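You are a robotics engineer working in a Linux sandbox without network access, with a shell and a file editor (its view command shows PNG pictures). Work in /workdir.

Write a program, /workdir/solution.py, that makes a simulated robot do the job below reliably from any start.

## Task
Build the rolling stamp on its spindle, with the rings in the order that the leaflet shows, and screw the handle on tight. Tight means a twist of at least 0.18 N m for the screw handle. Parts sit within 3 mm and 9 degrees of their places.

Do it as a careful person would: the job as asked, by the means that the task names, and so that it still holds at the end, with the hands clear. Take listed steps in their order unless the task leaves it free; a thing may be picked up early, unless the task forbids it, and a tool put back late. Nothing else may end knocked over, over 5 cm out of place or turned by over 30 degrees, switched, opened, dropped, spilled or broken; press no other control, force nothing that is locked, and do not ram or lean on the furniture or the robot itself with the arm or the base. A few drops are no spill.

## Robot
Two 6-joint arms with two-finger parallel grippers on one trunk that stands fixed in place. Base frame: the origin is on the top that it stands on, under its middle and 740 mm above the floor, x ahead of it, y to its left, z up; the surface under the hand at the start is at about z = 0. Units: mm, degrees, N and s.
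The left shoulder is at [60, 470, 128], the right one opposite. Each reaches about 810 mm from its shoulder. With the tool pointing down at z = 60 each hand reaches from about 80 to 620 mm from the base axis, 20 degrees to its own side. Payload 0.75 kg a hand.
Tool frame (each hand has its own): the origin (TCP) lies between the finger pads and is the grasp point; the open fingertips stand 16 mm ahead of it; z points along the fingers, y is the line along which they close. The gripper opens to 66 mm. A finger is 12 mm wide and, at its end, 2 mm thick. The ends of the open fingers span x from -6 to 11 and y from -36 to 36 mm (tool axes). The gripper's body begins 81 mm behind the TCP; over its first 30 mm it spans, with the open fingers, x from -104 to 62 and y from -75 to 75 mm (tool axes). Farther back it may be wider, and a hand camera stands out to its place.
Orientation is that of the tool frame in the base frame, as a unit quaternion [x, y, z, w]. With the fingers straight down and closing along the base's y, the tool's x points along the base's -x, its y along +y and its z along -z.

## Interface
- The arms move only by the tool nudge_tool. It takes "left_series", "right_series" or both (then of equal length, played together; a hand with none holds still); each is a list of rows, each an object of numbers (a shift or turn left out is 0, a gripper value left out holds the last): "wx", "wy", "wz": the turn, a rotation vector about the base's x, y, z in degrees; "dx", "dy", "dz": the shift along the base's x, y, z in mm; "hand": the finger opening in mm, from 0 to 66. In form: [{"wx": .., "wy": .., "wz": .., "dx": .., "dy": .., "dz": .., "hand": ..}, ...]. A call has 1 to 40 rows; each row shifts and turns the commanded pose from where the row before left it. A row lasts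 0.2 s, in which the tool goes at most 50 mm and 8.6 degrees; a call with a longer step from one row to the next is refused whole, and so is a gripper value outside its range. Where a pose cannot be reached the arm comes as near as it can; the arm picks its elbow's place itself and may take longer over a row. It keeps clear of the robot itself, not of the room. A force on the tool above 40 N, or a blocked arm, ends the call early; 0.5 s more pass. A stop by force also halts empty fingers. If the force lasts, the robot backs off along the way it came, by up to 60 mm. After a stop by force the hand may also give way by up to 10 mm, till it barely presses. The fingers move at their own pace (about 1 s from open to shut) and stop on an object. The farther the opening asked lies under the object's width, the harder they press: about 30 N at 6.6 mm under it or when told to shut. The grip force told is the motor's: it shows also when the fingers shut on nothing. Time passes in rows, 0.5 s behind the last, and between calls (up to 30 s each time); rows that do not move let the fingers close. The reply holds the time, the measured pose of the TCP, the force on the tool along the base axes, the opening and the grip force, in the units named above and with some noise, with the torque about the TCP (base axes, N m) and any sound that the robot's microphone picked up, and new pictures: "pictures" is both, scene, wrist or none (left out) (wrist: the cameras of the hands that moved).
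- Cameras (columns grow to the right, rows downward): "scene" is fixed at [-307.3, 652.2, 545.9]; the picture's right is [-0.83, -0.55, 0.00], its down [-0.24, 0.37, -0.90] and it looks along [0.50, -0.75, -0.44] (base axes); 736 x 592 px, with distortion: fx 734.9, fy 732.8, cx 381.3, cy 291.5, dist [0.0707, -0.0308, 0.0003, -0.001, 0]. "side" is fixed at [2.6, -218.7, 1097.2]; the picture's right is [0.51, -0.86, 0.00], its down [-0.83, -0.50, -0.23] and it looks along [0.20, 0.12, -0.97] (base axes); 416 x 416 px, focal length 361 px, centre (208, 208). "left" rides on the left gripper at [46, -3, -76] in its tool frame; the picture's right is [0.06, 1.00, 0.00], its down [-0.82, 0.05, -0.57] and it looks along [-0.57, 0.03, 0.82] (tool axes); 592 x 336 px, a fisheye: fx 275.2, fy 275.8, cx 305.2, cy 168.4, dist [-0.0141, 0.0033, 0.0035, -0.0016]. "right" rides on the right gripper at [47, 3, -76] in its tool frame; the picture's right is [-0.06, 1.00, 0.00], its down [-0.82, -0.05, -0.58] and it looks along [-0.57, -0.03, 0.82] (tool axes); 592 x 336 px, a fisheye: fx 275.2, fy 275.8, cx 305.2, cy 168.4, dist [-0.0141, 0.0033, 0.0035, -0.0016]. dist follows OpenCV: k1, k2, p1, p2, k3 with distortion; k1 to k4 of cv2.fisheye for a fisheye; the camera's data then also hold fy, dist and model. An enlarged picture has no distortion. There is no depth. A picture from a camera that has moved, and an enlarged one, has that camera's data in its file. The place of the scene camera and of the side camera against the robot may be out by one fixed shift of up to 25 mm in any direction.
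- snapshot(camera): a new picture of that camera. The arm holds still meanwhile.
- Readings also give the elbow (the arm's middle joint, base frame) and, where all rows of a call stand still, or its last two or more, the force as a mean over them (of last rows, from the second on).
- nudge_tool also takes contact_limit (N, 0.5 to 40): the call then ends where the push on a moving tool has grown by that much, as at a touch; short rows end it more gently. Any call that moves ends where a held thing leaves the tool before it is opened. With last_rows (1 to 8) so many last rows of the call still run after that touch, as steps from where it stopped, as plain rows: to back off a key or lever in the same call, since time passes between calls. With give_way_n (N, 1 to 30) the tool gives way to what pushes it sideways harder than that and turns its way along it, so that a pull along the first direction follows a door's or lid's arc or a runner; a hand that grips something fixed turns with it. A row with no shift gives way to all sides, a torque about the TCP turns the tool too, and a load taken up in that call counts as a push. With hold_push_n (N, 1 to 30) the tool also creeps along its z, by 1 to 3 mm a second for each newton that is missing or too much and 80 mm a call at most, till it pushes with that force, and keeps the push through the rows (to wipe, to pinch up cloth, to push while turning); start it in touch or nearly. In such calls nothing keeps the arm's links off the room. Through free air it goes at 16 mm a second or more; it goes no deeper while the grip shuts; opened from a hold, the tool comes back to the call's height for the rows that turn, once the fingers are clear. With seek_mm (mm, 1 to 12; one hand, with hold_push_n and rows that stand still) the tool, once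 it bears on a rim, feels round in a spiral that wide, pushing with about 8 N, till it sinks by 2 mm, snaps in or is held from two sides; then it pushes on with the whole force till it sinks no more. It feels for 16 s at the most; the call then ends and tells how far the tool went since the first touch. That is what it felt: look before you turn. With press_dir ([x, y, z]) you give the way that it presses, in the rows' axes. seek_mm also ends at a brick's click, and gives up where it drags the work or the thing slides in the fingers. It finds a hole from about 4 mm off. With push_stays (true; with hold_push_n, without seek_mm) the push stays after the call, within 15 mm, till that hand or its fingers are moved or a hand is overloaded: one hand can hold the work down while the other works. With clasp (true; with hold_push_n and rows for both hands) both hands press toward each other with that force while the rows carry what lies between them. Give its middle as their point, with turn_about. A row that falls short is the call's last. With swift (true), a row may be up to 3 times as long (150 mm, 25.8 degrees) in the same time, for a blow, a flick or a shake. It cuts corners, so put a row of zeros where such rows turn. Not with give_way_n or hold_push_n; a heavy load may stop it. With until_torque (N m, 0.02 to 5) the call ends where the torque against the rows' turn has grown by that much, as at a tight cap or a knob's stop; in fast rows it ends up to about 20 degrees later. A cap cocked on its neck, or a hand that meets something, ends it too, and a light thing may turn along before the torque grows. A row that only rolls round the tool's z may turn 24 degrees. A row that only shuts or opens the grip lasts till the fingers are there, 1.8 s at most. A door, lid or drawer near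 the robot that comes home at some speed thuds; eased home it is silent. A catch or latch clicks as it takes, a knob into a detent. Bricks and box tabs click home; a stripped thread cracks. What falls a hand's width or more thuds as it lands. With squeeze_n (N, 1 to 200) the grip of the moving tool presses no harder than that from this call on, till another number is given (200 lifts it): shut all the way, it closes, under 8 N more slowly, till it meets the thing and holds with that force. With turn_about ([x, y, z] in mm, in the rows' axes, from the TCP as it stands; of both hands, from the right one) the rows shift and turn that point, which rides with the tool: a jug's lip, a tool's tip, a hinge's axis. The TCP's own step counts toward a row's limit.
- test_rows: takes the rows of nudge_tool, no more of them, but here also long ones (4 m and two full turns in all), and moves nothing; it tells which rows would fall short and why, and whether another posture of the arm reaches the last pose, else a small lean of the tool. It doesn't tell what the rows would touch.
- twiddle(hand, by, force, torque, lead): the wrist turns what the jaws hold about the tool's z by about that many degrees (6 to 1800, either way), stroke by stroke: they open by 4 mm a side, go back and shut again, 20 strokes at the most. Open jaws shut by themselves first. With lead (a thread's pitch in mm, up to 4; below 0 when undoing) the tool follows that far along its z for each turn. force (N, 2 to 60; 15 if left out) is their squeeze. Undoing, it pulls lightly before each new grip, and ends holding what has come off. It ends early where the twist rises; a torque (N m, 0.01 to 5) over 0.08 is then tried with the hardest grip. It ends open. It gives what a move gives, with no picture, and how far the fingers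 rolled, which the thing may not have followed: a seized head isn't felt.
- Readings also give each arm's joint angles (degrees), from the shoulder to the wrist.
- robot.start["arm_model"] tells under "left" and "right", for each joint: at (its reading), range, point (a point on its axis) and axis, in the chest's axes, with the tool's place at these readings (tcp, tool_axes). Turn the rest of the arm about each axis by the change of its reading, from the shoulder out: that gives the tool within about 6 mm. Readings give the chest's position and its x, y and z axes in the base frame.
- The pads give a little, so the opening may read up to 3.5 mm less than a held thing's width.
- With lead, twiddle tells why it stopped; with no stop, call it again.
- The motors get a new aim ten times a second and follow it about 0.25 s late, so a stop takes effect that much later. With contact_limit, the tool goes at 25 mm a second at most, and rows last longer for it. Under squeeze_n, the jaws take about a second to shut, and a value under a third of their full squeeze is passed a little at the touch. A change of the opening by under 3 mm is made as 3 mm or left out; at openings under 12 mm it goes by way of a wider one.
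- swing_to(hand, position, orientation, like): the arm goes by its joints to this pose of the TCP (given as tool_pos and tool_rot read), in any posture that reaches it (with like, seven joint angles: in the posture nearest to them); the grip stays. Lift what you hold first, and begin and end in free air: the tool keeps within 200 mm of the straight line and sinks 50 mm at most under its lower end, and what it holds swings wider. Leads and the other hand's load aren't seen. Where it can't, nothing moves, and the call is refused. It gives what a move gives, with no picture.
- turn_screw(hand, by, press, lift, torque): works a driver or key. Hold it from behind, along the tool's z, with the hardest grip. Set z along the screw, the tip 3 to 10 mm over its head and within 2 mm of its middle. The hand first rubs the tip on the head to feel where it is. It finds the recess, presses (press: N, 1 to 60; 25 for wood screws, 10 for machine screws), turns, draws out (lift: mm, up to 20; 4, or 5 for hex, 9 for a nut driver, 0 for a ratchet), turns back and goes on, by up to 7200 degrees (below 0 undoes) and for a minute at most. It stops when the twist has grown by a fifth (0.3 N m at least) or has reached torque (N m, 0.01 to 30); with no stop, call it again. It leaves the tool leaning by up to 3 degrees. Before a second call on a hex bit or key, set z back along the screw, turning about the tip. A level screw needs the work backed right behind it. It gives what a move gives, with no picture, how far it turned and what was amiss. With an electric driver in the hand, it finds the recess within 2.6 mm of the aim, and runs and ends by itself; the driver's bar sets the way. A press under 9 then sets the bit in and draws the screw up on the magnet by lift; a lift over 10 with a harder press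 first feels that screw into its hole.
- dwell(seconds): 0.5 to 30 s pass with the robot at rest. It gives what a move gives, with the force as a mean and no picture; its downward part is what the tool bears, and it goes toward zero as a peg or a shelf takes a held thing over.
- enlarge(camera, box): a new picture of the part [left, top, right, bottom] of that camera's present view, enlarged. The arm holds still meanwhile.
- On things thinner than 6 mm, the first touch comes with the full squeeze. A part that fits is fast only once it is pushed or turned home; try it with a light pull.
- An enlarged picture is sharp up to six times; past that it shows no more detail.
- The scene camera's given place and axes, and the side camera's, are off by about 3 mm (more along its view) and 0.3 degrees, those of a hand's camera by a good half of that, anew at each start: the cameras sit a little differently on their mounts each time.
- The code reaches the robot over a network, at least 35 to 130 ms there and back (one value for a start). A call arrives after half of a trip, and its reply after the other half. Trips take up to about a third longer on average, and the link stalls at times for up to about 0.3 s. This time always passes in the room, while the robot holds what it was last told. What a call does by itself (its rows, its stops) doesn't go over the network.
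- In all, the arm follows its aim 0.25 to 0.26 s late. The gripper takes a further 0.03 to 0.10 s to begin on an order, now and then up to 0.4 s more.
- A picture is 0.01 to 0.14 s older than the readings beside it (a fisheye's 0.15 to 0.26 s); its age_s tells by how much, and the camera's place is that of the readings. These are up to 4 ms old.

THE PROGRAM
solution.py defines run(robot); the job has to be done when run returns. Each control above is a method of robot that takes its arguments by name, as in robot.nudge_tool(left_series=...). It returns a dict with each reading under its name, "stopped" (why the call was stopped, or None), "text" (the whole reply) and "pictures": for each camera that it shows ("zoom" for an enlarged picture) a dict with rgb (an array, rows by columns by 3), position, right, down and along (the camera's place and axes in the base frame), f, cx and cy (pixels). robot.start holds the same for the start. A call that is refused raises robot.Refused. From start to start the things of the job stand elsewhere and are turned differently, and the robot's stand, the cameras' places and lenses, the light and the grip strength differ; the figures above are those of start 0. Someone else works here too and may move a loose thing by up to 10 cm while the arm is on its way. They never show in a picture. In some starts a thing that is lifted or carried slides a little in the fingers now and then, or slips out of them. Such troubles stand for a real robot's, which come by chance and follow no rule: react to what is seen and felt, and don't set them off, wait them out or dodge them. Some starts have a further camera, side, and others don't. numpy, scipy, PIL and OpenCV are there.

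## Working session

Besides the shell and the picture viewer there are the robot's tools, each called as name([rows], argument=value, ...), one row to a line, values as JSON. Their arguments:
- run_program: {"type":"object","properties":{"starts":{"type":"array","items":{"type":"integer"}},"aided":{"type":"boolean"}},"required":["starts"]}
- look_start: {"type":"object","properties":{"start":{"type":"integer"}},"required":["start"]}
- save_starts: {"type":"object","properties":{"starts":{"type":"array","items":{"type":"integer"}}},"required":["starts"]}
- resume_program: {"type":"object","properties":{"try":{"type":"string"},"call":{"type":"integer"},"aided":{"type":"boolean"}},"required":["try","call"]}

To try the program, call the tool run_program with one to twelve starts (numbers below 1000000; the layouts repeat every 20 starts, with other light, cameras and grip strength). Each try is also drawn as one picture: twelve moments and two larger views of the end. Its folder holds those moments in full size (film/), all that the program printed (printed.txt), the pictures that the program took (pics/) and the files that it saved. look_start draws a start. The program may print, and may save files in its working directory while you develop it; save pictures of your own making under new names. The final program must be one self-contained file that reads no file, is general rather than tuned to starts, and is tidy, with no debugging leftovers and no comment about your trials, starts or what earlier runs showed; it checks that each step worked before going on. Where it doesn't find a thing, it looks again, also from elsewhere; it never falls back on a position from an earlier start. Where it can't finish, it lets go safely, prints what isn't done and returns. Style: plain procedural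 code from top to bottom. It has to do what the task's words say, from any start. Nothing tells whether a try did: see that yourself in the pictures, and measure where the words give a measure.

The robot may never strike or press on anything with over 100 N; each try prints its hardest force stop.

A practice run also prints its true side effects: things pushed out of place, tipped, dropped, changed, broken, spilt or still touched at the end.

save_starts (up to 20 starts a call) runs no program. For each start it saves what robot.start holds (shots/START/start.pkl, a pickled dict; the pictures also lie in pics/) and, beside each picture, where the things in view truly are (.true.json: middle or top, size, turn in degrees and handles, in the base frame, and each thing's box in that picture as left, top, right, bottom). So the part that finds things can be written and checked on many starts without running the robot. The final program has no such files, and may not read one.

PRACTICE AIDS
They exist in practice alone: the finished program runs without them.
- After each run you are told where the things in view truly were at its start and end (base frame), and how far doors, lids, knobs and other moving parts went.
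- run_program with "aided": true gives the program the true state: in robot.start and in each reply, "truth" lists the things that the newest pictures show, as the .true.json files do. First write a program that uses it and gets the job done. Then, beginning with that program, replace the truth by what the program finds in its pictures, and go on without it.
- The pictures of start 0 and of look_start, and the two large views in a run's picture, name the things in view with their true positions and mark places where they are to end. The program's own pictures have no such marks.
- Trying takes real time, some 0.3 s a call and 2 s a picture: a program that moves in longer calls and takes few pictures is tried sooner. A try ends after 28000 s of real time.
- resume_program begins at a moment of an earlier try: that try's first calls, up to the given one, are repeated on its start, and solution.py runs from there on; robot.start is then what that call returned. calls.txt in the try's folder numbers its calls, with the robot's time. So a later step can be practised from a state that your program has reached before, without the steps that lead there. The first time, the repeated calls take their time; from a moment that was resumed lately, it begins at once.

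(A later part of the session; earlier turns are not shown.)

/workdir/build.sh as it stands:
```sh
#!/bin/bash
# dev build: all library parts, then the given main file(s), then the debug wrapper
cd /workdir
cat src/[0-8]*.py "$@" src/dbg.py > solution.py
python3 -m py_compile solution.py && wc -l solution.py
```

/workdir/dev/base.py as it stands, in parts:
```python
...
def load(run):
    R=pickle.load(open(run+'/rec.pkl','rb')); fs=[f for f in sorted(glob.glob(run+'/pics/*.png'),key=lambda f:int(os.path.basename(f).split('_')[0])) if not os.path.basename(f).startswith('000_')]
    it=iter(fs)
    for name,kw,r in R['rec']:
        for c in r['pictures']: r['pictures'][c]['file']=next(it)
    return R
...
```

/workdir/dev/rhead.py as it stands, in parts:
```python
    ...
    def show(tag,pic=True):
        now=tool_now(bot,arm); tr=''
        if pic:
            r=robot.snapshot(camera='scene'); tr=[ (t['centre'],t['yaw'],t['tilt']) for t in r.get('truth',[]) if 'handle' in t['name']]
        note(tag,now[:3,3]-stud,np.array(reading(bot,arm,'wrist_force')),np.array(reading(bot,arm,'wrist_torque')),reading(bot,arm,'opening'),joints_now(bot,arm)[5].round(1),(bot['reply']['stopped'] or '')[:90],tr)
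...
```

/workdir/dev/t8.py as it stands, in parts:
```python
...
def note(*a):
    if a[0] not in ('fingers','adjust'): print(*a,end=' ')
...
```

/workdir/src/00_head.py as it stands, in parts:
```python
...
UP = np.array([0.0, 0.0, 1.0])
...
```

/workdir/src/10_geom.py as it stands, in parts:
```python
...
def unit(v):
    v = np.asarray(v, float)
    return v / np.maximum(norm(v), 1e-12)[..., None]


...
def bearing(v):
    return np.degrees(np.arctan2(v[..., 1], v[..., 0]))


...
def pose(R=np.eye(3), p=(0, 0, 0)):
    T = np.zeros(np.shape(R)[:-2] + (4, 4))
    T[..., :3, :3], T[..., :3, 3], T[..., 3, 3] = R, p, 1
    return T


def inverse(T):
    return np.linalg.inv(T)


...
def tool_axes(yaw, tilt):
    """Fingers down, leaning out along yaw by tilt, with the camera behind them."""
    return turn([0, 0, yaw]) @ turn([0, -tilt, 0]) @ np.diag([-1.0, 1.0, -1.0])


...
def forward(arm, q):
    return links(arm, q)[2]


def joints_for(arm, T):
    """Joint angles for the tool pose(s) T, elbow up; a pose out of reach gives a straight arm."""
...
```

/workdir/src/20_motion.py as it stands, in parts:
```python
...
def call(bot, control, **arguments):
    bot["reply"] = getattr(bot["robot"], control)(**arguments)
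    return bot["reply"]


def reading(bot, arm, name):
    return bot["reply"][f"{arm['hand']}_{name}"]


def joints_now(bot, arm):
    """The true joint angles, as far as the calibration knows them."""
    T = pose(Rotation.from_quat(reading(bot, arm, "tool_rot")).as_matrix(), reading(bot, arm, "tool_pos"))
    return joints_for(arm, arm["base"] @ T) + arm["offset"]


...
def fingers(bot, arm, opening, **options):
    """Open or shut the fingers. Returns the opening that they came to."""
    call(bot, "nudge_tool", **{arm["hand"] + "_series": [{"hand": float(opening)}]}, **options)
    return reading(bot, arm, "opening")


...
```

```bash
cd /workdir && tail -7 runs/016_start42/calls.txt; cat dev/rhead.py > dev/r3.py; cat >> dev/r3.py <<'E'
    def extra(r): note([l for l in r['text'].split('\n') if not l.startswith(('left_','right_','chest','clock'))])
    show('start')
    fingers(bot,arm,50); show('open'); arm['held']=None
    T=pose(tool_axes(bearing(stud-arm['shoulder']),0),stud+UP*23)
    q=joints_for(arm,T)-arm['offset']; C=inverse(arm['base'])@forward(arm,q+[0,-0.9,-0.3,0,-0.1,0])
    r=call(bot,'swing_to',hand='left',position=C[:3,3].tolist(),orientation=Rotation.from_matrix(C[:3,:3]).as_quat().tolist(),like=reading(bot,arm,'joint angles')); extra(r); show('swung'); note(C[:3,3],reading(bot,arm,'tool_pos'),joints_now(bot,arm)-joints_for(arm,T))
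    z=C[:3,2]
    def roll(by,lead=0.0,**kw):
        n=int(np.ceil(abs(by)/20))
        rows=[dict(zip(('wx','wy','wz','dx','dy','dz'),np.r_[z*by/n,z*lead*by/360/n].tolist()))]*n
        return call(bot,'nudge_tool',**{arm['hand']+'_series':rows},**kw)
    roll(-120); show('back',False)
    for k in range(12):
        if not 20<fingers(bot,arm,0)<31: break
        show('shut',False)
        r=roll(240,1.0,until_torque=0.3); show('rolled')
        if r['stopped']: extra(r); break
        fingers(bot,arm,50); show('open',False)
        roll(-240); show('back',False)
    fingers(bot,arm,50); show('open')
E
./build.sh dev/r3.py
```

```text
101 182.6 s snapshot
102 183.7 s nudge_tool
103 183.8 s snapshot
104 201.2 s nudge_tool
105 201.2 s snapshot
106 203.1 s nudge_tool
107 203.1 s snapshot
1564 solution.py
```

resume_program(try="016_start42", call=104, aided=true)

```text
start 42: the program ran to its end; ended at 285 s after 56 calls; force stops 0; side effects: none; picture: runs/017_start42/film.png
truly, at the start (base frame, mm): red stamp ring middle [235.0, 255.0, 16.0], turned -90.0 degrees; white spacer middle [155.0, -120.0, 13.0], turned 90.0 degrees; blue stamp ring middle [155.0, 160.0, 16.0], turned -73.0 degrees; white spacer middle [257.0, -246.0, 13.0], turned -93.0 degrees; yellow stamp ring middle [356.0, 296.0, 16.0], turned 140.0 degrees; white spacer middle [235.0, -120.0, 13.0], turned 90.0 degrees; green stamp ring middle [235.0, 160.0, 16.0], turned -39.0 degrees; white spacer middle [-44.0, -166.0, 4.0], turned -103.0 degrees; orange stamp ring middle [155.0, 255.0, 16.0], turned -22.0 degrees; white spacer middle [391.0, -19.0, 13.0], turned 168.0 degrees; purple stamp ring middle [358.0, 149.0, 16.0], turned -125.0 degrees; screw handle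 middle [377.0, -257.0, 27.0], turned 35.0 degrees; stamp spindle middle [225.0, 20.0, 114.0], turned -90.0 degrees; rolling stamp work board middle [265.0, 20.0, 25.0], turned -90.0 degrees; rolling stamp leaflet middle [540.0, 20.0, 133.0], turned -90.0 degrees
truly, at the end (base frame, mm): red stamp ring middle [235.0, 255.0, 16.0], turned -90.0 degrees; white spacer middle [155.0, -120.0, 13.0], turned 90.0 degrees; blue stamp ring middle [155.0, 160.0, 16.0], turned -73.0 degrees; white spacer middle [257.0, -246.0, 13.0], turned -93.0 degrees; yellow stamp ring middle [356.0, 296.0, 16.0], turned 140.0 degrees; white spacer middle [235.0, -120.0, 13.0], turned 90.0 degrees; green stamp ring middle [235.0, 160.0, 16.0], turned -39.0 degrees; white spacer middle [-44.0, -166.0, 4.0], turned -103.0 degrees; orange stamp ring middle [155.0, 255.0, 16.0], turned -22.0 degrees; white spacer middle [391.0, -19.0, 13.0], turned 168.0 degrees; purple stamp ring middle [358.0, 149.0, 16.0], turned -125.0 degrees; screw handle middle [225.0, 20.0, 236.0], turned 140.0 degrees; stamp spindle middle [225.0, 20.0, 114.0], turned -90.0 degrees; rolling stamp work board middle [265.0, 20.0, 25.0], turned -90.0 degrees; rolling stamp leaflet middle [540.0, 20.0, 133.0], turned -90.0 degrees
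```

```bash
cd /workdir && cut -c1-300 $(ls -d runs/* | tail -1)/log.txt
```

```text
   1    0.0 start [ 1.65 -8.03 24.31] [ 7.1 -9.6 19.7] [-0.22 -0.26 -0.04] 24.7 -0.6  [([226.0, 14.0, 242.0], 141.0, 2)]
   3  202.5 open [-3.58 -8.92 17.74] [-0.3 -0.4  3.5] [-0.22 -0.14  0.02] 49.9 -1.2  [([225.0, 20.0, 242.0], 140.0, 0)]
   4  203.4 []
   5  203.4 swung [-1.59 -0.73 22.18] [-6.5 14.4 -8.3] [-0.31 -0.08  0.03] 49.9 -0.2  [([225.0, 20.0, 242.0], 140.0, 0)]
   5  203.4 [221.23  20.08 249.71] [219.9, 18.6, 239.8] [-0.29 -0.05  0.23  0.19 -0.22 -0.42]
   6  205.3 back [-0.41  0.19 22.28] [-4.3  9.5 -7. ] [-0.05 -0.07  0.02] 49.9 -119.1  
   7  206.5 shut [-0.61 -0.13 24.14] [-6.2 16.3 -4.5] [-0.4  -0.16  0.05] 25.2 -119.8  
   9  209.5 rolled [-0.51 -0.43 23.56] [ 1.7 -7.2  7.7] [0.56 0.21 0.01] 25.2 119.4  [([224.0, 20.0, 242.0], -99.0, 0)]
  10  210.8 open [ 0.69 -0.21 22.98] [-0.3  2.4 -0.2] [ 0.15  0.12 -0.02] 50.2 120.0  
  11  213.8 back [ 0.41 -0.58 19.88] [-1.9  3.8 -2.8] [-0.31 -0.08 -0.01] 50.2 -119.2  
  12  215.0 shut [ 0.01 -0.69 19.98] [-0.6 -0.8  0.3] [ 0.09 -0.07  0.01] 25.2 -119.6  
  14  217.9 rolled [-0.29 -0.59 19.67] [ 1.6 -5.8  5.6] [0.3  0.22 0.05] 25.2 119.6  [([224.0, 19.0, 240.0], 21.0, 0)]
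  15  219.4 open [ 0.12 -0.57 18.88] [ 1.2 -3.9  3.5] [ 0.14  0.16 -0.06] 50.2 120.0  
  16  222.4 back [ 0.11 -0.38 19.17] [-3.5 10.  -5.9] [-0.13 -0.12  0.02] 50.2 -119.2  
  17  223.6 shut [ 0.41 -0.58 19.18] [ 4.4 -9.3  8.7] [ 0.38 -0.05  0.01] 25.2 -119.8  
  19  226.6 rolled [-0.87 -1.28 18.66] [ 1.3 -6.7  6.9] [0.32 0.15 0.04] 25.2 119.5  [([224.0, 19.0, 240.0], 141.0, 0)]
  20  227.9 open [-0.37 -1.46 17.36] [  3.7 -10.6   5.8] [0.29 0.18 0.02] 50.2 120.1  
  21  230.8 back [ 0.32 -0.55 16.67] [ 2.5 -4.9  2.2] [-0.1  -0.03 -0.01] 50.2 -119.2  
  22  232.0 shut [-0.17 -0.65 16.66] [  4.3 -10.5   7.7] [ 0.16  0.15 -0.04] 25.2 -119.8  
  24  235.0 rolled [-0.17 -0.04 16.17] [-3.4  8.3 -1.2] [-0.09  0.07  0.05] 25.2 119.4  [([225.0, 20.0, 239.0], -98.0, 0)]
  25  236.3 open [ 0.32 -0.04 16.38] [-1.9  6.7 -5.4] [-0.04  0.04 -0.02] 50.4 119.9  
  26  239.3 back [-0.08 -0.04 16.57] [-1.4  6.  -4.3] [-0.06 -0.11  0.04] 50.4 -119.0  
  27  240.5 shut [ 0.13 -0.05 16.59] [-1.   3.4  0.5] [ 0.04  0.11 -0.04] 25.2 -119.8  
  29  243.5 rolled [-0.57 -0.54 15.66] [  4.7 -13.9  12.9] [0.27 0.22 0.04] 25.2 119.8  [([225.0, 19.0, 238.0], 21.0, 0)]
  30  244.8 open [ 0.03 -0.43 14.97] [  4.  -11.3   6.4] [ 0.26  0.2  -0.02] 50.2 120.1  
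  31  247.8 back [-0.17 -0.33 14.98] [ 2.5 -3.6  2.6] [ 0.06  0.07 -0.01] 50.2 -119.3  
  32  249.0 shut [ 0.04 -0.23 14.9 ] [ 0.9 -4.1  1.8] [ 0.13 -0.11  0.04] 25.2 -119.9  
  34  252.0 rolled [ 0.04 -0.82 14.27] [ 2.  -5.8  5.8] [0.17 0.12 0.03] 25.2 119.4  [([225.0, 19.0, 238.0], 141.0, 0)]
  35  253.2 open [ 0.54 -1.01 13.87] [ 3.4 -9.8  6.2] [ 0.29  0.19 -0.04] 50.2 120.0  
  36  256.2 back [ 0.34 -0.92 13.97] [-0.5  2.1 -0.2] [-0.08 -0.01 -0.01] 50.2 -118.9  
  37  257.4 shut [ 0.14 -1.02 13.97] [ 2.6 -5.7  3.9] [ 0.22  0.28 -0.03] 25.2 -119.7  
  39  260.4 rolled [-0.45 -0.71 13.45] [ 0.3 -0.5 -0.1] [0.04 0.15 0.02] 25.2 119.4  [([224.0, 19.0, 237.0], -99.0, 0)]
  40  261.5 open [ 0.05 -0.61 13.48] [ 0.6 -4.1  2.9] [ 0.2   0.13 -0.01] 50.4 120.1  
  41  264.5 back [-0.45 -0.6  11.77] [-1.1  1.  -0.7] [-0.03  0.02 -0.02] 50.4 -118.9  
  42  265.7 shut [ 0.25 -0.09 11.99] [-0.2  3.1  0.4] [-0.11 -0.17  0.  ] 25.2 -119.7  
  44  268.6 rolled [-0.54 -0.48 11.15] [ 3.1 -8.2  7.4] [0.29 0.2  0.01] 25.2 119.3  [([225.0, 20.0, 236.0], 21.0, 0)]
  45  269.9 open [-0.03 -0.37 10.67] [ 4.1 -9.4  6.1] [0.27 0.16 0.04] 50.2 120.0  
  46  272.9 back [-0.44 -0.1  12.37] [-3.5  7.4 -5. ] [-0.05 -0.09  0.  ] 50.2 -119.1  
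  47  274.3 shut [-0.76  0.07 14.97] [-4.5 11.6 -0.8] [-0.31  0.11  0.03] 25.2 -119.7  
  49  277.2 rolled [ 0.34 -0.21 14.25] [ 0.3 -5.2  6.7] [0.1  0.06 0.27] 25.2 118.9  [([225.0, 20.0, 236.0], 142.0, 0)]
  50  278.5 open [ 1.63  0.21 13.86] [-1.3  1.7  0.2] [-0.04 -0.07  0.03] 50.4 120.3  
  51  281.5 back [ 0.94  0.52 12.66] [ 1.5 -4.   2.8] [ 0.09  0.03 -0.02] 50.4 -118.8  
  52  282.7 shut [ 0.64  0.52 12.56] [-1.1  3.7 -0.1] [-0.27 -0.25  0.06] 25.4 -119.8  
  54  283.7 rolled [-2.93 -1.61 12.36] [-3.6  3.1 -1.6] [ 0.04 -0.1  -0.13] 24.5 -108.9 stopped in row 3 (left hand): the torque grew by the amount asked; the commanded pose is n [([229.0, 25.0, 236.0], 140.0, 2)]
  54  283.7 ["left joints allow a turn about the tool's z of: [280.0, -60.0]", 'stopped in row 3 (left hand): the torque grew by the amount asked; the commanded pose is now the measured one']
  56  285.0 open [-0.74 -0.89 12.41] [-1.4  3.2 -2.2] [-0.3  -0.05  0.  ] 50.2 -109.8  [([225.0, 20.0, 236.0], 140.0, 0)]
```

```bash
cd /workdir && sed -n '148,156p' runs/017_start42/calls.txt; cat dev/rhead.py > dev/r4.py; cat >> dev/r4.py <<'E'
    R=pickle.load(open('/workdir/runs/017_start42/rec.pkl','rb'))['rec']
    row=[kw for n,kw,r in R if 'until_torque' in kw][0]['left_series'][0]; z=unit([row['wx'],row['wy'],row['wz']])
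    def roll(by,step=20,rest=0,**kw):
        n=int(np.ceil(abs(by)/step))
        rows=[dict(zip(('wx','wy','wz'),(z*by/n).tolist()))]*n+[{'dx':0.0}]*rest
        return call(bot,'nudge_tool',**{arm['hand']+'_series':rows},**kw)
    show('start')
    roll(180); show('180')
    for k in range(4): roll(10,rest=3); show('10')
    for k in range(22): roll(3,rest=3); show('3')
    fingers(bot,arm,50); show('open')
E
./build.sh dev/r4.py
```

```text
148 268.7 s snapshot
149 269.9 s nudge_tool
150 272.9 s nudge_tool
151 274.3 s nudge_tool
152 277.2 s nudge_tool
153 277.3 s snapshot
154 278.5 s nudge_tool
155 281.5 s nudge_tool
156 282.7 s nudge_tool
1555 solution.py
```

resume_program(try="017_start42", call=151, aided=true)

```text
start 42: the program ran to its end; ended at 317 s after 57 calls; force stops 0; side effects: none; picture: runs/018_start42/film.png
truly, at the start (base frame, mm): red stamp ring middle [235.0, 255.0, 16.0], turned -90.0 degrees; white spacer middle [155.0, -120.0, 13.0], turned 90.0 degrees; blue stamp ring middle [155.0, 160.0, 16.0], turned -73.0 degrees; white spacer middle [257.0, -246.0, 13.0], turned -93.0 degrees; yellow stamp ring middle [356.0, 296.0, 16.0], turned 140.0 degrees; white spacer middle [235.0, -120.0, 13.0], turned 90.0 degrees; green stamp ring middle [235.0, 160.0, 16.0], turned -39.0 degrees; white spacer middle [-44.0, -166.0, 4.0], turned -103.0 degrees; orange stamp ring middle [155.0, 255.0, 16.0], turned -22.0 degrees; white spacer middle [391.0, -19.0, 13.0], turned 168.0 degrees; purple stamp ring middle [358.0, 149.0, 16.0], turned -125.0 degrees; screw handle middle [377.0, -257.0, 27.0], turned 35.0 degrees; stamp spindle middle [225.0, 20.0, 114.0], turned -90.0 degrees; rolling stamp work board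 middle [265.0, 20.0, 25.0], turned -90.0 degrees; rolling stamp leaflet middle [540.0, 20.0, 133.0], turned -90.0 degrees
truly, at the end (base frame, mm): red stamp ring middle [235.0, 255.0, 16.0], turned -90.0 degrees; white spacer middle [155.0, -120.0, 13.0], turned 90.0 degrees; blue stamp ring middle [155.0, 160.0, 16.0], turned -73.0 degrees; white spacer middle [257.0, -246.0, 13.0], turned -93.0 degrees; yellow stamp ring middle [356.0, 296.0, 16.0], turned 140.0 degrees; white spacer middle [235.0, -120.0, 13.0], turned 90.0 degrees; green stamp ring middle [235.0, 160.0, 16.0], turned -39.0 degrees; white spacer middle [-44.0, -166.0, 4.0], turned -103.0 degrees; orange stamp ring middle [155.0, 255.0, 16.0], turned -22.0 degrees; white spacer middle [391.0, -19.0, 13.0], turned 168.0 degrees; purple stamp ring middle [358.0, 149.0, 16.0], turned -125.0 degrees; screw handle middle [225.0, 20.0, 236.0], turned 140.0 degrees; stamp spindle middle [225.0, 20.0, 114.0], turned -90.0 degrees; rolling stamp work board middle [265.0, 20.0, 25.0], turned -90.0 degrees; rolling stamp leaflet middle [540.0, 20.0, 133.0], turned -90.0 degrees
```

```bash
cd /workdir && cut -c1-300 $(ls -d runs/* | tail -1)/log.txt
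```

```text
   1    0.0 start [-0.76  0.17 14.97] [-3.7 11.  -2. ] [-0.32  0.08  0.02] 25.2 -119.7  [([225.0, 20.0, 237.0], 21.0, 0)]
   3  276.8 180 [-0.65  0.09 14.25] [ 1.7 -7.7  9.3] [0.57 0.28 0.02] 25.2 59.6  [([224.0, 20.0, 236.0], -159.0, 0)]
   5  278.2 10 [-0.45 -0.01 14.15] [ 0.6 -2.7  4.5] [0.31 0.22 0.07] 25.2 70.0  [([225.0, 20.0, 236.0], -169.0, 0)]
   7  279.7 10 [-0.45 -0.01 14.16] [ 1.1 -1.8  5.3] [0.34 0.18 0.02] 25.2 79.9  [([225.0, 20.0, 236.0], -179.0, 0)]
   9  281.2 10 [-0.35 -0.01 14.06] [ 0.7 -2.9  5.4] [0.42 0.21 0.06] 25.2 90.1  [([225.0, 20.0, 236.0], 171.0, 0)]
  11  282.7 10 [-0.15 -0.01 14.06] [ 3.5 -9.1 10.3] [0.42 0.15 0.07] 25.2 99.6  [([225.0, 20.0, 236.0], 161.0, 0)]
  13  284.2 3 [-0.05 -0.01 14.25] [-3.5 10.6 -0.2] [-0.31  0.11  0.14] 25.2 102.4  [([225.0, 20.0, 236.0], 159.0, 0)]
  15  285.7 3 [ 0.05 -0.01 14.26] [-7.6 16.7 -7.1] [-0.53 -0.24  0.21] 25.2 105.6  [([225.0, 20.0, 236.0], 155.0, 0)]
  17  287.2 3 [ 0.14 -0.21 14.26] [ 0.5 -3.8  4.7] [0.29 0.22 0.16] 25.2 108.3  [([225.0, 20.0, 236.0], 153.0, 0)]
  19  288.6 3 [ 0.15 -0.21 14.27] [-0.1 -2.9  5.1] [0.29 0.26 0.22] 25.2 110.9  [([225.0, 20.0, 236.0], 150.0, 0)]
  21  290.1 3 [ 0.14 -0.21 14.26] [ 0.  -2.8  5. ] [0.25 0.25 0.2 ] 25.2 114.3  [([225.0, 20.0, 236.0], 147.0, 0)]
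  23  291.6 3 [ 0.24 -0.1  14.14] [-4.1  8.1  0.1] [-0.43 -0.22  0.32] 25.2 117.3  [([225.0, 20.0, 236.0], 144.0, 0)]
  25  293.1 3 [ 0.24 -0.2  14.14] [ 0.6 -4.   4.4] [0.3  0.2  0.27] 25.2 119.8  [([225.0, 20.0, 236.0], 141.0, 0)]
  27  294.6 3 [ 0.24 -0.21 14.15] [ 0.1 -2.5  4.3] [0.25 0.15 0.29] 25.2 123.1  [([225.0, 20.0, 236.0], 138.0, 0)]
  29  296.1 3 [ 0.34 -0.3  14.14] [  4.  -12.4  12.6] [0.39 0.21 0.46] 25.2 125.2  [([225.0, 20.0, 236.0], 136.0, 0)]
  31  297.6 3 [ 0.84  0.3  14.18] [-6.8 15.7 -5.7] [-0.34 -0.05  0.61] 25.7 128.2  [([225.0, 20.0, 236.0], 136.0, 0)]
  33  299.1 3 [ 1.53  0.   14.17] [ 1.2 -6.1  7. ] [ 0.41 -0.01  0.55] 25.9 131.1  [([225.0, 20.0, 236.0], 136.0, 0)]
  35  300.5 3 [ 1.93 -0.39 14.25] [-0.2 -0.9  2.9] [-0.12 -0.1   0.51] 26.4 134.3  [([225.0, 20.0, 236.0], 136.0, 0)]
  37  302.0 3 [ 2.42  0.02 14.34] [-5.  10.9 -2.5] [-0.25 -0.24  0.53] 26.6 137.6  [([225.0, 21.0, 236.0], 136.0, 0)]
  39  303.5 3 [ 2.82 -0.09 14.37] [ 0.4 -1.4  1.7] [ 0.18 -0.14  0.48] 26.9 140.5  [([224.0, 21.0, 236.0], 136.0, 0)]
  41  305.0 3 [ 3.22 -0.09 14.47] [0.2 1.5 0. ] [ 0.07 -0.04  0.47] 27.1 143.7  [([224.0, 22.0, 236.0], 137.0, 1)]
  43  306.5 3 [ 3.12 -0.09 14.57] [-1.2  6.8  0.3] [-0.02 -0.09  0.24] 26.2 147.6  [([223.0, 24.0, 236.0], 139.0, 1)]
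  45  308.0 3 [ 2.92 -0.28 14.55] [ 3.2 -6.   4.9] [0.24 0.01 0.09] 25.2 151.2  [([222.0, 25.0, 236.0], 140.0, 2)]
  47  309.4 3 [ 2.42 -0.59 14.54] [ 1.6 -1.9  1.7] [0.1  0.03 0.05] 24.7 154.2  [([222.0, 26.0, 236.0], 140.0, 2)]
  49  310.9 3 [ 2.24 -1.69 14.51] [  6.8 -17.4  15.9] [0.23 0.34 0.05] 24.0 156.9  [([221.0, 26.0, 236.0], 140.0, 2)]
  51  312.4 3 [ 2.04 -1.69 14.5 ] [ 2.5 -7.   5.6] [0.04 0.01 0.16] 23.5 159.8  [([221.0, 26.0, 236.0], 140.0, 2)]
  53  313.9 3 [ 2.24 -1.7  14.72] [ 1.4 -5.7  0.4] [ 0.14 -0.03  0.32] 23.0 162.3  [([221.0, 27.0, 236.0], 140.0, 2)]
  55  315.4 3 [ 2.34 -1.79 14.71] [ 2.  -6.6  0.5] [0.36 0.03 0.44] 22.8 164.6  [([222.0, 28.0, 236.0], 140.0, 2)]
  57  316.6 open [ 1.63 -0.59 14.43] [ 0.4 -1.7  0.7] [-0.32 -0.18  0.05] 49.9 166.2  [([225.0, 20.0, 236.0], 140.0, 0)]
```

```bash
cd /workdir && ls && ls src dev runs && wc -l src/* && cat build.sh && cat src/00_head.py src/10_geom.py
```

```text
__pycache__
build.sh
dev
layouts.txt
pics
runs
shots
solution.py
src
start0
v
dev:
D.pkl
an1.py
an2.pkl
an2.py
an3.py
an4.py
an5.py
base.py
chk1.py
chk2.py
e1.py
e2.py
e3.py
fits.py
lib0.py
lib1.py
obs.pkl
r1.py
r2.py
r3.py
r4.py
rhead.py
s1.py
s2.py
s3.py
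s4.py
sh.py
sheet.py
t1.py
t10.py
t11.py
t12.py
t13.py
t14.py
t15.py
t16.py
t17.py
t2.py
t3.py
t4.py
t5.py
t6.py
t7.py
t8.py
t9.py
views.py

runs:
002_start1
003_start0
004_start0
004_start20
004_start40
005_start0
005_start20
006_start0
007_start0
008_start0
009_start0
010_start0
011_start20
011_start21
011_start22
011_start23
011_start24
011_start25
011_start26
011_start27
011_start28
011_start29
012_start42
012_start46
013_start42
014_start42
015_start42
016_start42
017_start42
018_start42

src:
00_head.py
10_geom.py
20_motion.py
30_vision.py
40_survey.py
50_discs.py
60_handle.py
dbg.py
   60 src/00_head.py
  157 src/10_geom.py
  239 src/20_motion.py
  295 src/30_vision.py
  263 src/40_survey.py
  304 src/50_discs.py
  177 src/60_handle.py
   31 src/dbg.py
 1526 total
#!/bin/bash
# dev build: all library parts, then the given main file(s), then the debug wrapper
cd /workdir
cat src/[0-8]*.py "$@" src/dbg.py > solution.py
python3 -m py_compile solution.py && wc -l solution.py
"""Build the rolling stamp: rings and spacers in the leaflet's order, then the screw handle.

Both hand cameras survey the table, which also calibrates the arms. Every part is
measured again before it is gripped, in the hand, and after it has been let go.
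Lengths are in mm and angles in degrees; poses are 4 x 4 matrices in the base frame.
"""
import itertools

import cv2
import numpy as np
from scipy.optimize import least_squares
from scipy.spatial.transform import Rotation

HANDS = ("left", "right")
UP = np.array([0.0, 0.0, 1.0])

# The parts, about their middles. A rim is (z, radius, sides), a solid or wall (from z, to z,
# radius, sides); a round one has 0 sides, and a hexagon's radius goes to its flats.
HUES = {"red": 2, "orange": 26, "yellow": 48, "green": 122, "blue": 221, "purple": 274}
RING = {"radius": 24.0, "height": 14.0, "width": 50.0, "bore": (7.45, 6), "solid": [(-7, 7, 24, 0)],
        "rims": [(7, 24, 0), (7, 7.45, 6)]}
SPACER = {"radius": 18.0, "height": 8.0, "width": 35.0, "bore": (8.7, 0), "solid": [(-4, 4, 18, 0)],
          "rims": [(4, 18, 0), (4, 8.7, 0), (-4, 18, 0), (-4, 8.7, 0)]}
HANDLE = {"radius": 22.0, "height": 66.0, "width": 26.0, "solid": [(-33, -27, 22, 0), (-27, 31, 13, 6), (31, 33, 11, 6)],
          "rims": [(-33, 22, 0), (-27, 22, 0), (31, 13, 6), (33, 11, 6)], "walls": [(-33, -27, 22, 0), (-27, 31, 13, 6)]}

# The rings as the leaflet prints them: hue, least saturation and greatest value, on paper of value 200.
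INKS = {"red": (359, 0.38, 135), "orange": (18, 0.43, 160), "yellow": (42, 0.46, 165),
        "green": (122, 0.22, 115), "blue": (225, 0.35, 135), "purple": (269, 0.25, 125)}
LEAFLET_HALF, DRAWING_ASIDE = 210.0, -81.0   # half its width, and where its drawing of the stamp stands

# The work board, and the heights on the spindle that stands in it.
BOARD_TOP = 9.0
BOARD_FROM_SPINDLE = np.array([[-120.0, -330.0], [200.0, 330.0]])
STAND_RADIUS, STAND_TOP, FOOT_RADIUS = 43.0, 49.0, 50.0
SEAT_TOP, SHAFT_TOP, STUD_TOP = 79.0, 203.0, 215.0
STAND = {"solid": [(9, 13, 50, 0), (13, 49, 43, 0), (49, 73, 13, 6), (73, 79, 22, 0), (79, 203, 7, 6)],
         "rims": [(13, 50, 0), (49, 43, 0), (79, 22, 0)], "walls": [(13, 49, 43, 0)]}
TIP = {"solid": [(-130, -20, 7, 6), (-20, -12, 5, 6), (-12, -1, 3, 0)],   # the shaft, from the stud's top
       "rims": [(-12, 5.1, 6), (-0.9, 3, 0)], "walls": [(-70, -20, 7, 6), (-12, -1, 3, 0)]}

# The edges of the open fingers as the hand's camera sees them, in the tool frame.
FINGERS = {"lines": [np.array(line) * [1, side, 1] for side in (-1, 1) for line in (
    [(7.8, 33, 16.65), (-2.15, 33, 16.65)], [(-2.15, 33, 16.65), (-6.35, 33, -8)], [(7.8, 34.5, 16.65), (12.65, 42, -5)])]}

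# The arms: half the dead band of each joint, and the usual in-hand tilt of the tool.
PLAY = np.array([0.25, 0.65, 0.5, 0.3, 0.35, 0.2])
TILT = 30.0

# The survey's views, as over_table() takes them.
VIEWS = [(10, 240, 280, 65, -25), (20, 180, 260, -20, -20), (45, 380, 300, -70, -25), (75, 440, 300, -75, 5),
         (90, 450, 280, -75, -20), (100, 230, 260, 25, -25), (100, 280, 280, 80, -25), (85, 430, 260, 35, 30),
         (55, 410, 260, 45, -20), (35, 450, 260, 80, 25)]
TABLE_MIDDLE, TABLE_HALF = np.array([220.0, 0.0, 18.0]), (340, 460)


class Failed(Exception):
    """A step that could not be done."""


# ---------------------------------------------------------------- geometry

def norm(v):
    return np.linalg.norm(v, axis=-1)


def unit(v):
    v = np.asarray(v, float)
    return v / np.maximum(norm(v), 1e-12)[..., None]


def wrap(angle, period=360.0):
    return (angle + period / 2) % period - period / 2


def heading(angle):
    """Level unit vector(s) at this angle from the x axis."""
    a = np.radians(angle)
    return np.stack([np.cos(a), np.sin(a), np.zeros_like(a)], -1)


def bearing(v):
    return np.degrees(np.arctan2(v[..., 1], v[..., 0]))


def between(a, b):
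    return np.degrees(np.arccos(np.clip(unit(a) @ unit(b), -1, 1)))


def turn(vector):
    return Rotation.from_rotvec(np.array(vector, float), degrees=True).as_matrix()


def turn_of(R):
    return Rotation.from_matrix(R).as_rotvec(degrees=True)


def pose(R=np.eye(3), p=(0, 0, 0)):
    T = np.zeros(np.shape(R)[:-2] + (4, 4))
    T[..., :3, :3], T[..., :3, 3], T[..., 3, 3] = R, p, 1
    return T


def inverse(T):
    return np.linalg.inv(T)


def carry(T, points):
    return np.asarray(points, float) @ T[:3, :3].T + T[:3, 3]


def shifted(T, by):
    return pose(T[..., :3, :3], T[..., :3, 3] + by)


def moved(T, change):
    """T shifted by change[:3] and turned about its own origin by change[3:], in base axes."""
    return pose(turn(change[3:]) @ T[:3, :3], T[:3, 3] + change[:3])


def moved_about(point, change):
    """The motion that shifts a point by change[:3] and turns about it by change[3:]."""
    return moved(pose(p=point), change) @ pose(p=-point)


def spun(angle):
    return pose(turn([0, 0, angle]))


def tipped_onto(a, b):
    """The smallest rotation that takes direction a to direction b."""
    return turn(unit(np.cross(a, b)) * between(a, b))


def tool_axes(yaw, tilt):
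    """Fingers down, leaning out along yaw by tilt, with the camera behind them."""
    return turn([0, 0, yaw]) @ turn([0, -tilt, 0]) @ np.diag([-1.0, 1.0, -1.0])


def straight(A, B, step=30.0, angle=6.0):
    """Poses on the straight way from A to B, without A."""
    d, w = B[:3, 3] - A[:3, 3], turn_of(B[:3, :3] @ A[:3, :3].T)
    n = int(max(1, np.ceil(norm(d) / step), np.ceil(norm(w) / angle)))
    return [pose(turn(w * k / n) @ A[:3, :3], A[:3, 3] + d * k / n) for k in range(1, n + 1)]


# ---------------------------------------------------------------- arm kinematics

def make_arm(start, hand):
    """Link sizes from the arm model. Joints are counted alike on both arms."""
    model, used = start["arm_model"][hand], [0, 1, 3, 4, 5, 6]
    point = np.array(model["point"])[used]
    mirror = np.sign(model["axis"][0][2])
    upper = point[2] - point[1]
    out = upper @ heading(mirror * model["at"][0])
    return {
        "hand": hand,
        "signs": np.array([mirror, 1, 1, mirror, 1, mirror]),
        "shoulder": point[1] + UP * start["chest position"][2],
        "lengths": (norm(upper), norm(point[4] - point[2]), norm(model["tcp"] - point[4])),
        "bend": np.degrees(np.arctan2(out, upper[2])) - model["at"][1],
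        "offset": np.zeros(6),   # true joint angles less their readings
        "base": np.eye(4),       # how the whole arm stands off its nominal place
        "mount": np.eye(4),      # how the camera sits off its nominal place, in the tool frame
        "by_fingers": np.eye(4), # the same, as the sight of the fingers alone tells it
        "errors": np.zeros(18),  # offset, mount and base, as adjust() counts them
        "free": None,            # the pixels that the open fingers leave free
        "slack": np.zeros(6),    # where in its dead band each joint's aim lies, -1 to 1
        "held": None,            # the part in the hand, with its pose in the tool frame
    }


def links(arm, q):
    """Elbow, wrist and tool pose at the joint angles q (one set or many)."""
    q = np.asarray(q, float)
    upper, fore, hand = arm["lengths"]
    lean = np.radians(q[..., 1] + arm["bend"])[..., None]
    elbow = arm["shoulder"] + upper * (np.sin(lean) * heading(q[..., 0]) + np.cos(lean) * UP)
    F = Rotation.from_euler("ZY", np.stack([q[..., 0], q[..., 1] + q[..., 2]], -1), degrees=True).as_matrix()
    R = F @ Rotation.from_euler("ZYZ", q[..., 3:], degrees=True).as_matrix()
    wrist = elbow + fore * F[..., 2]
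    return carry(arm["base"], elbow), carry(arm["base"], wrist), arm["base"] @ pose(R, wrist + hand * R[..., 2])


def forward(arm, q):
    return links(arm, q)[2]


def joints_for(arm, T):
    """Joint angles for the tool pose(s) T, elbow up; a pose out of reach gives a straight arm."""
    upper, fore, hand = arm["lengths"]
    T = inverse(arm["base"]) @ T
    v = T[..., :3, 3] - hand * T[..., :3, 2] - arm["shoulder"]
    d = norm(v)
    at_shoulder = np.degrees(np.arccos(np.clip((upper ** 2 + d ** 2 - fore ** 2) / (2 * upper * d), -1, 1)))
    at_elbow = np.degrees(np.arccos(np.clip((d ** 2 - upper ** 2 - fore ** 2) / (2 * upper * fore), -1, 1)))
    swing = bearing(v)
    lean = np.degrees(np.arccos(v[..., 2] / d)) - at_shoulder
    F = Rotation.from_euler("ZY", np.stack([swing, lean + at_elbow], -1), degrees=True).as_matrix()
    W = np.swapaxes(F, -1, -2) @ T[..., :3, :3]
    wrist = np.degrees([np.arctan2(W[..., 1, 2], W[..., 0, 2]), np.arccos(np.clip(W[..., 2, 2], -1, 1)),
                        np.arctan2(W[..., 2, 1], -W[..., 2, 0])])
    return np.stack([swing, lean - arm["bend"], at_elbow + arm["bend"], *wrist], -1)


def joint_room(arm, q):
    """Degrees left to the nearest joint limit or awkward posture.

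    The upper arm may not lean back far over the table's ends, where a wall can stand.
    """
    q = np.asarray(q, float)
    back = 300 * np.sin(np.radians(-q[..., 1])) * np.abs(np.sin(np.radians(q[..., 0])))
    return np.min([140 - np.abs(q[..., 0]), q[..., 1] + 45, 66 - q[..., 1], q[..., 2] - 24, 165 - q[..., 2],
                   125 - np.abs(q[..., 3]), q[..., 4] - 14, 123 - q[..., 4], 171 - np.abs(q[..., 5]),
                   (62 - back) / 2], axis=0)
```

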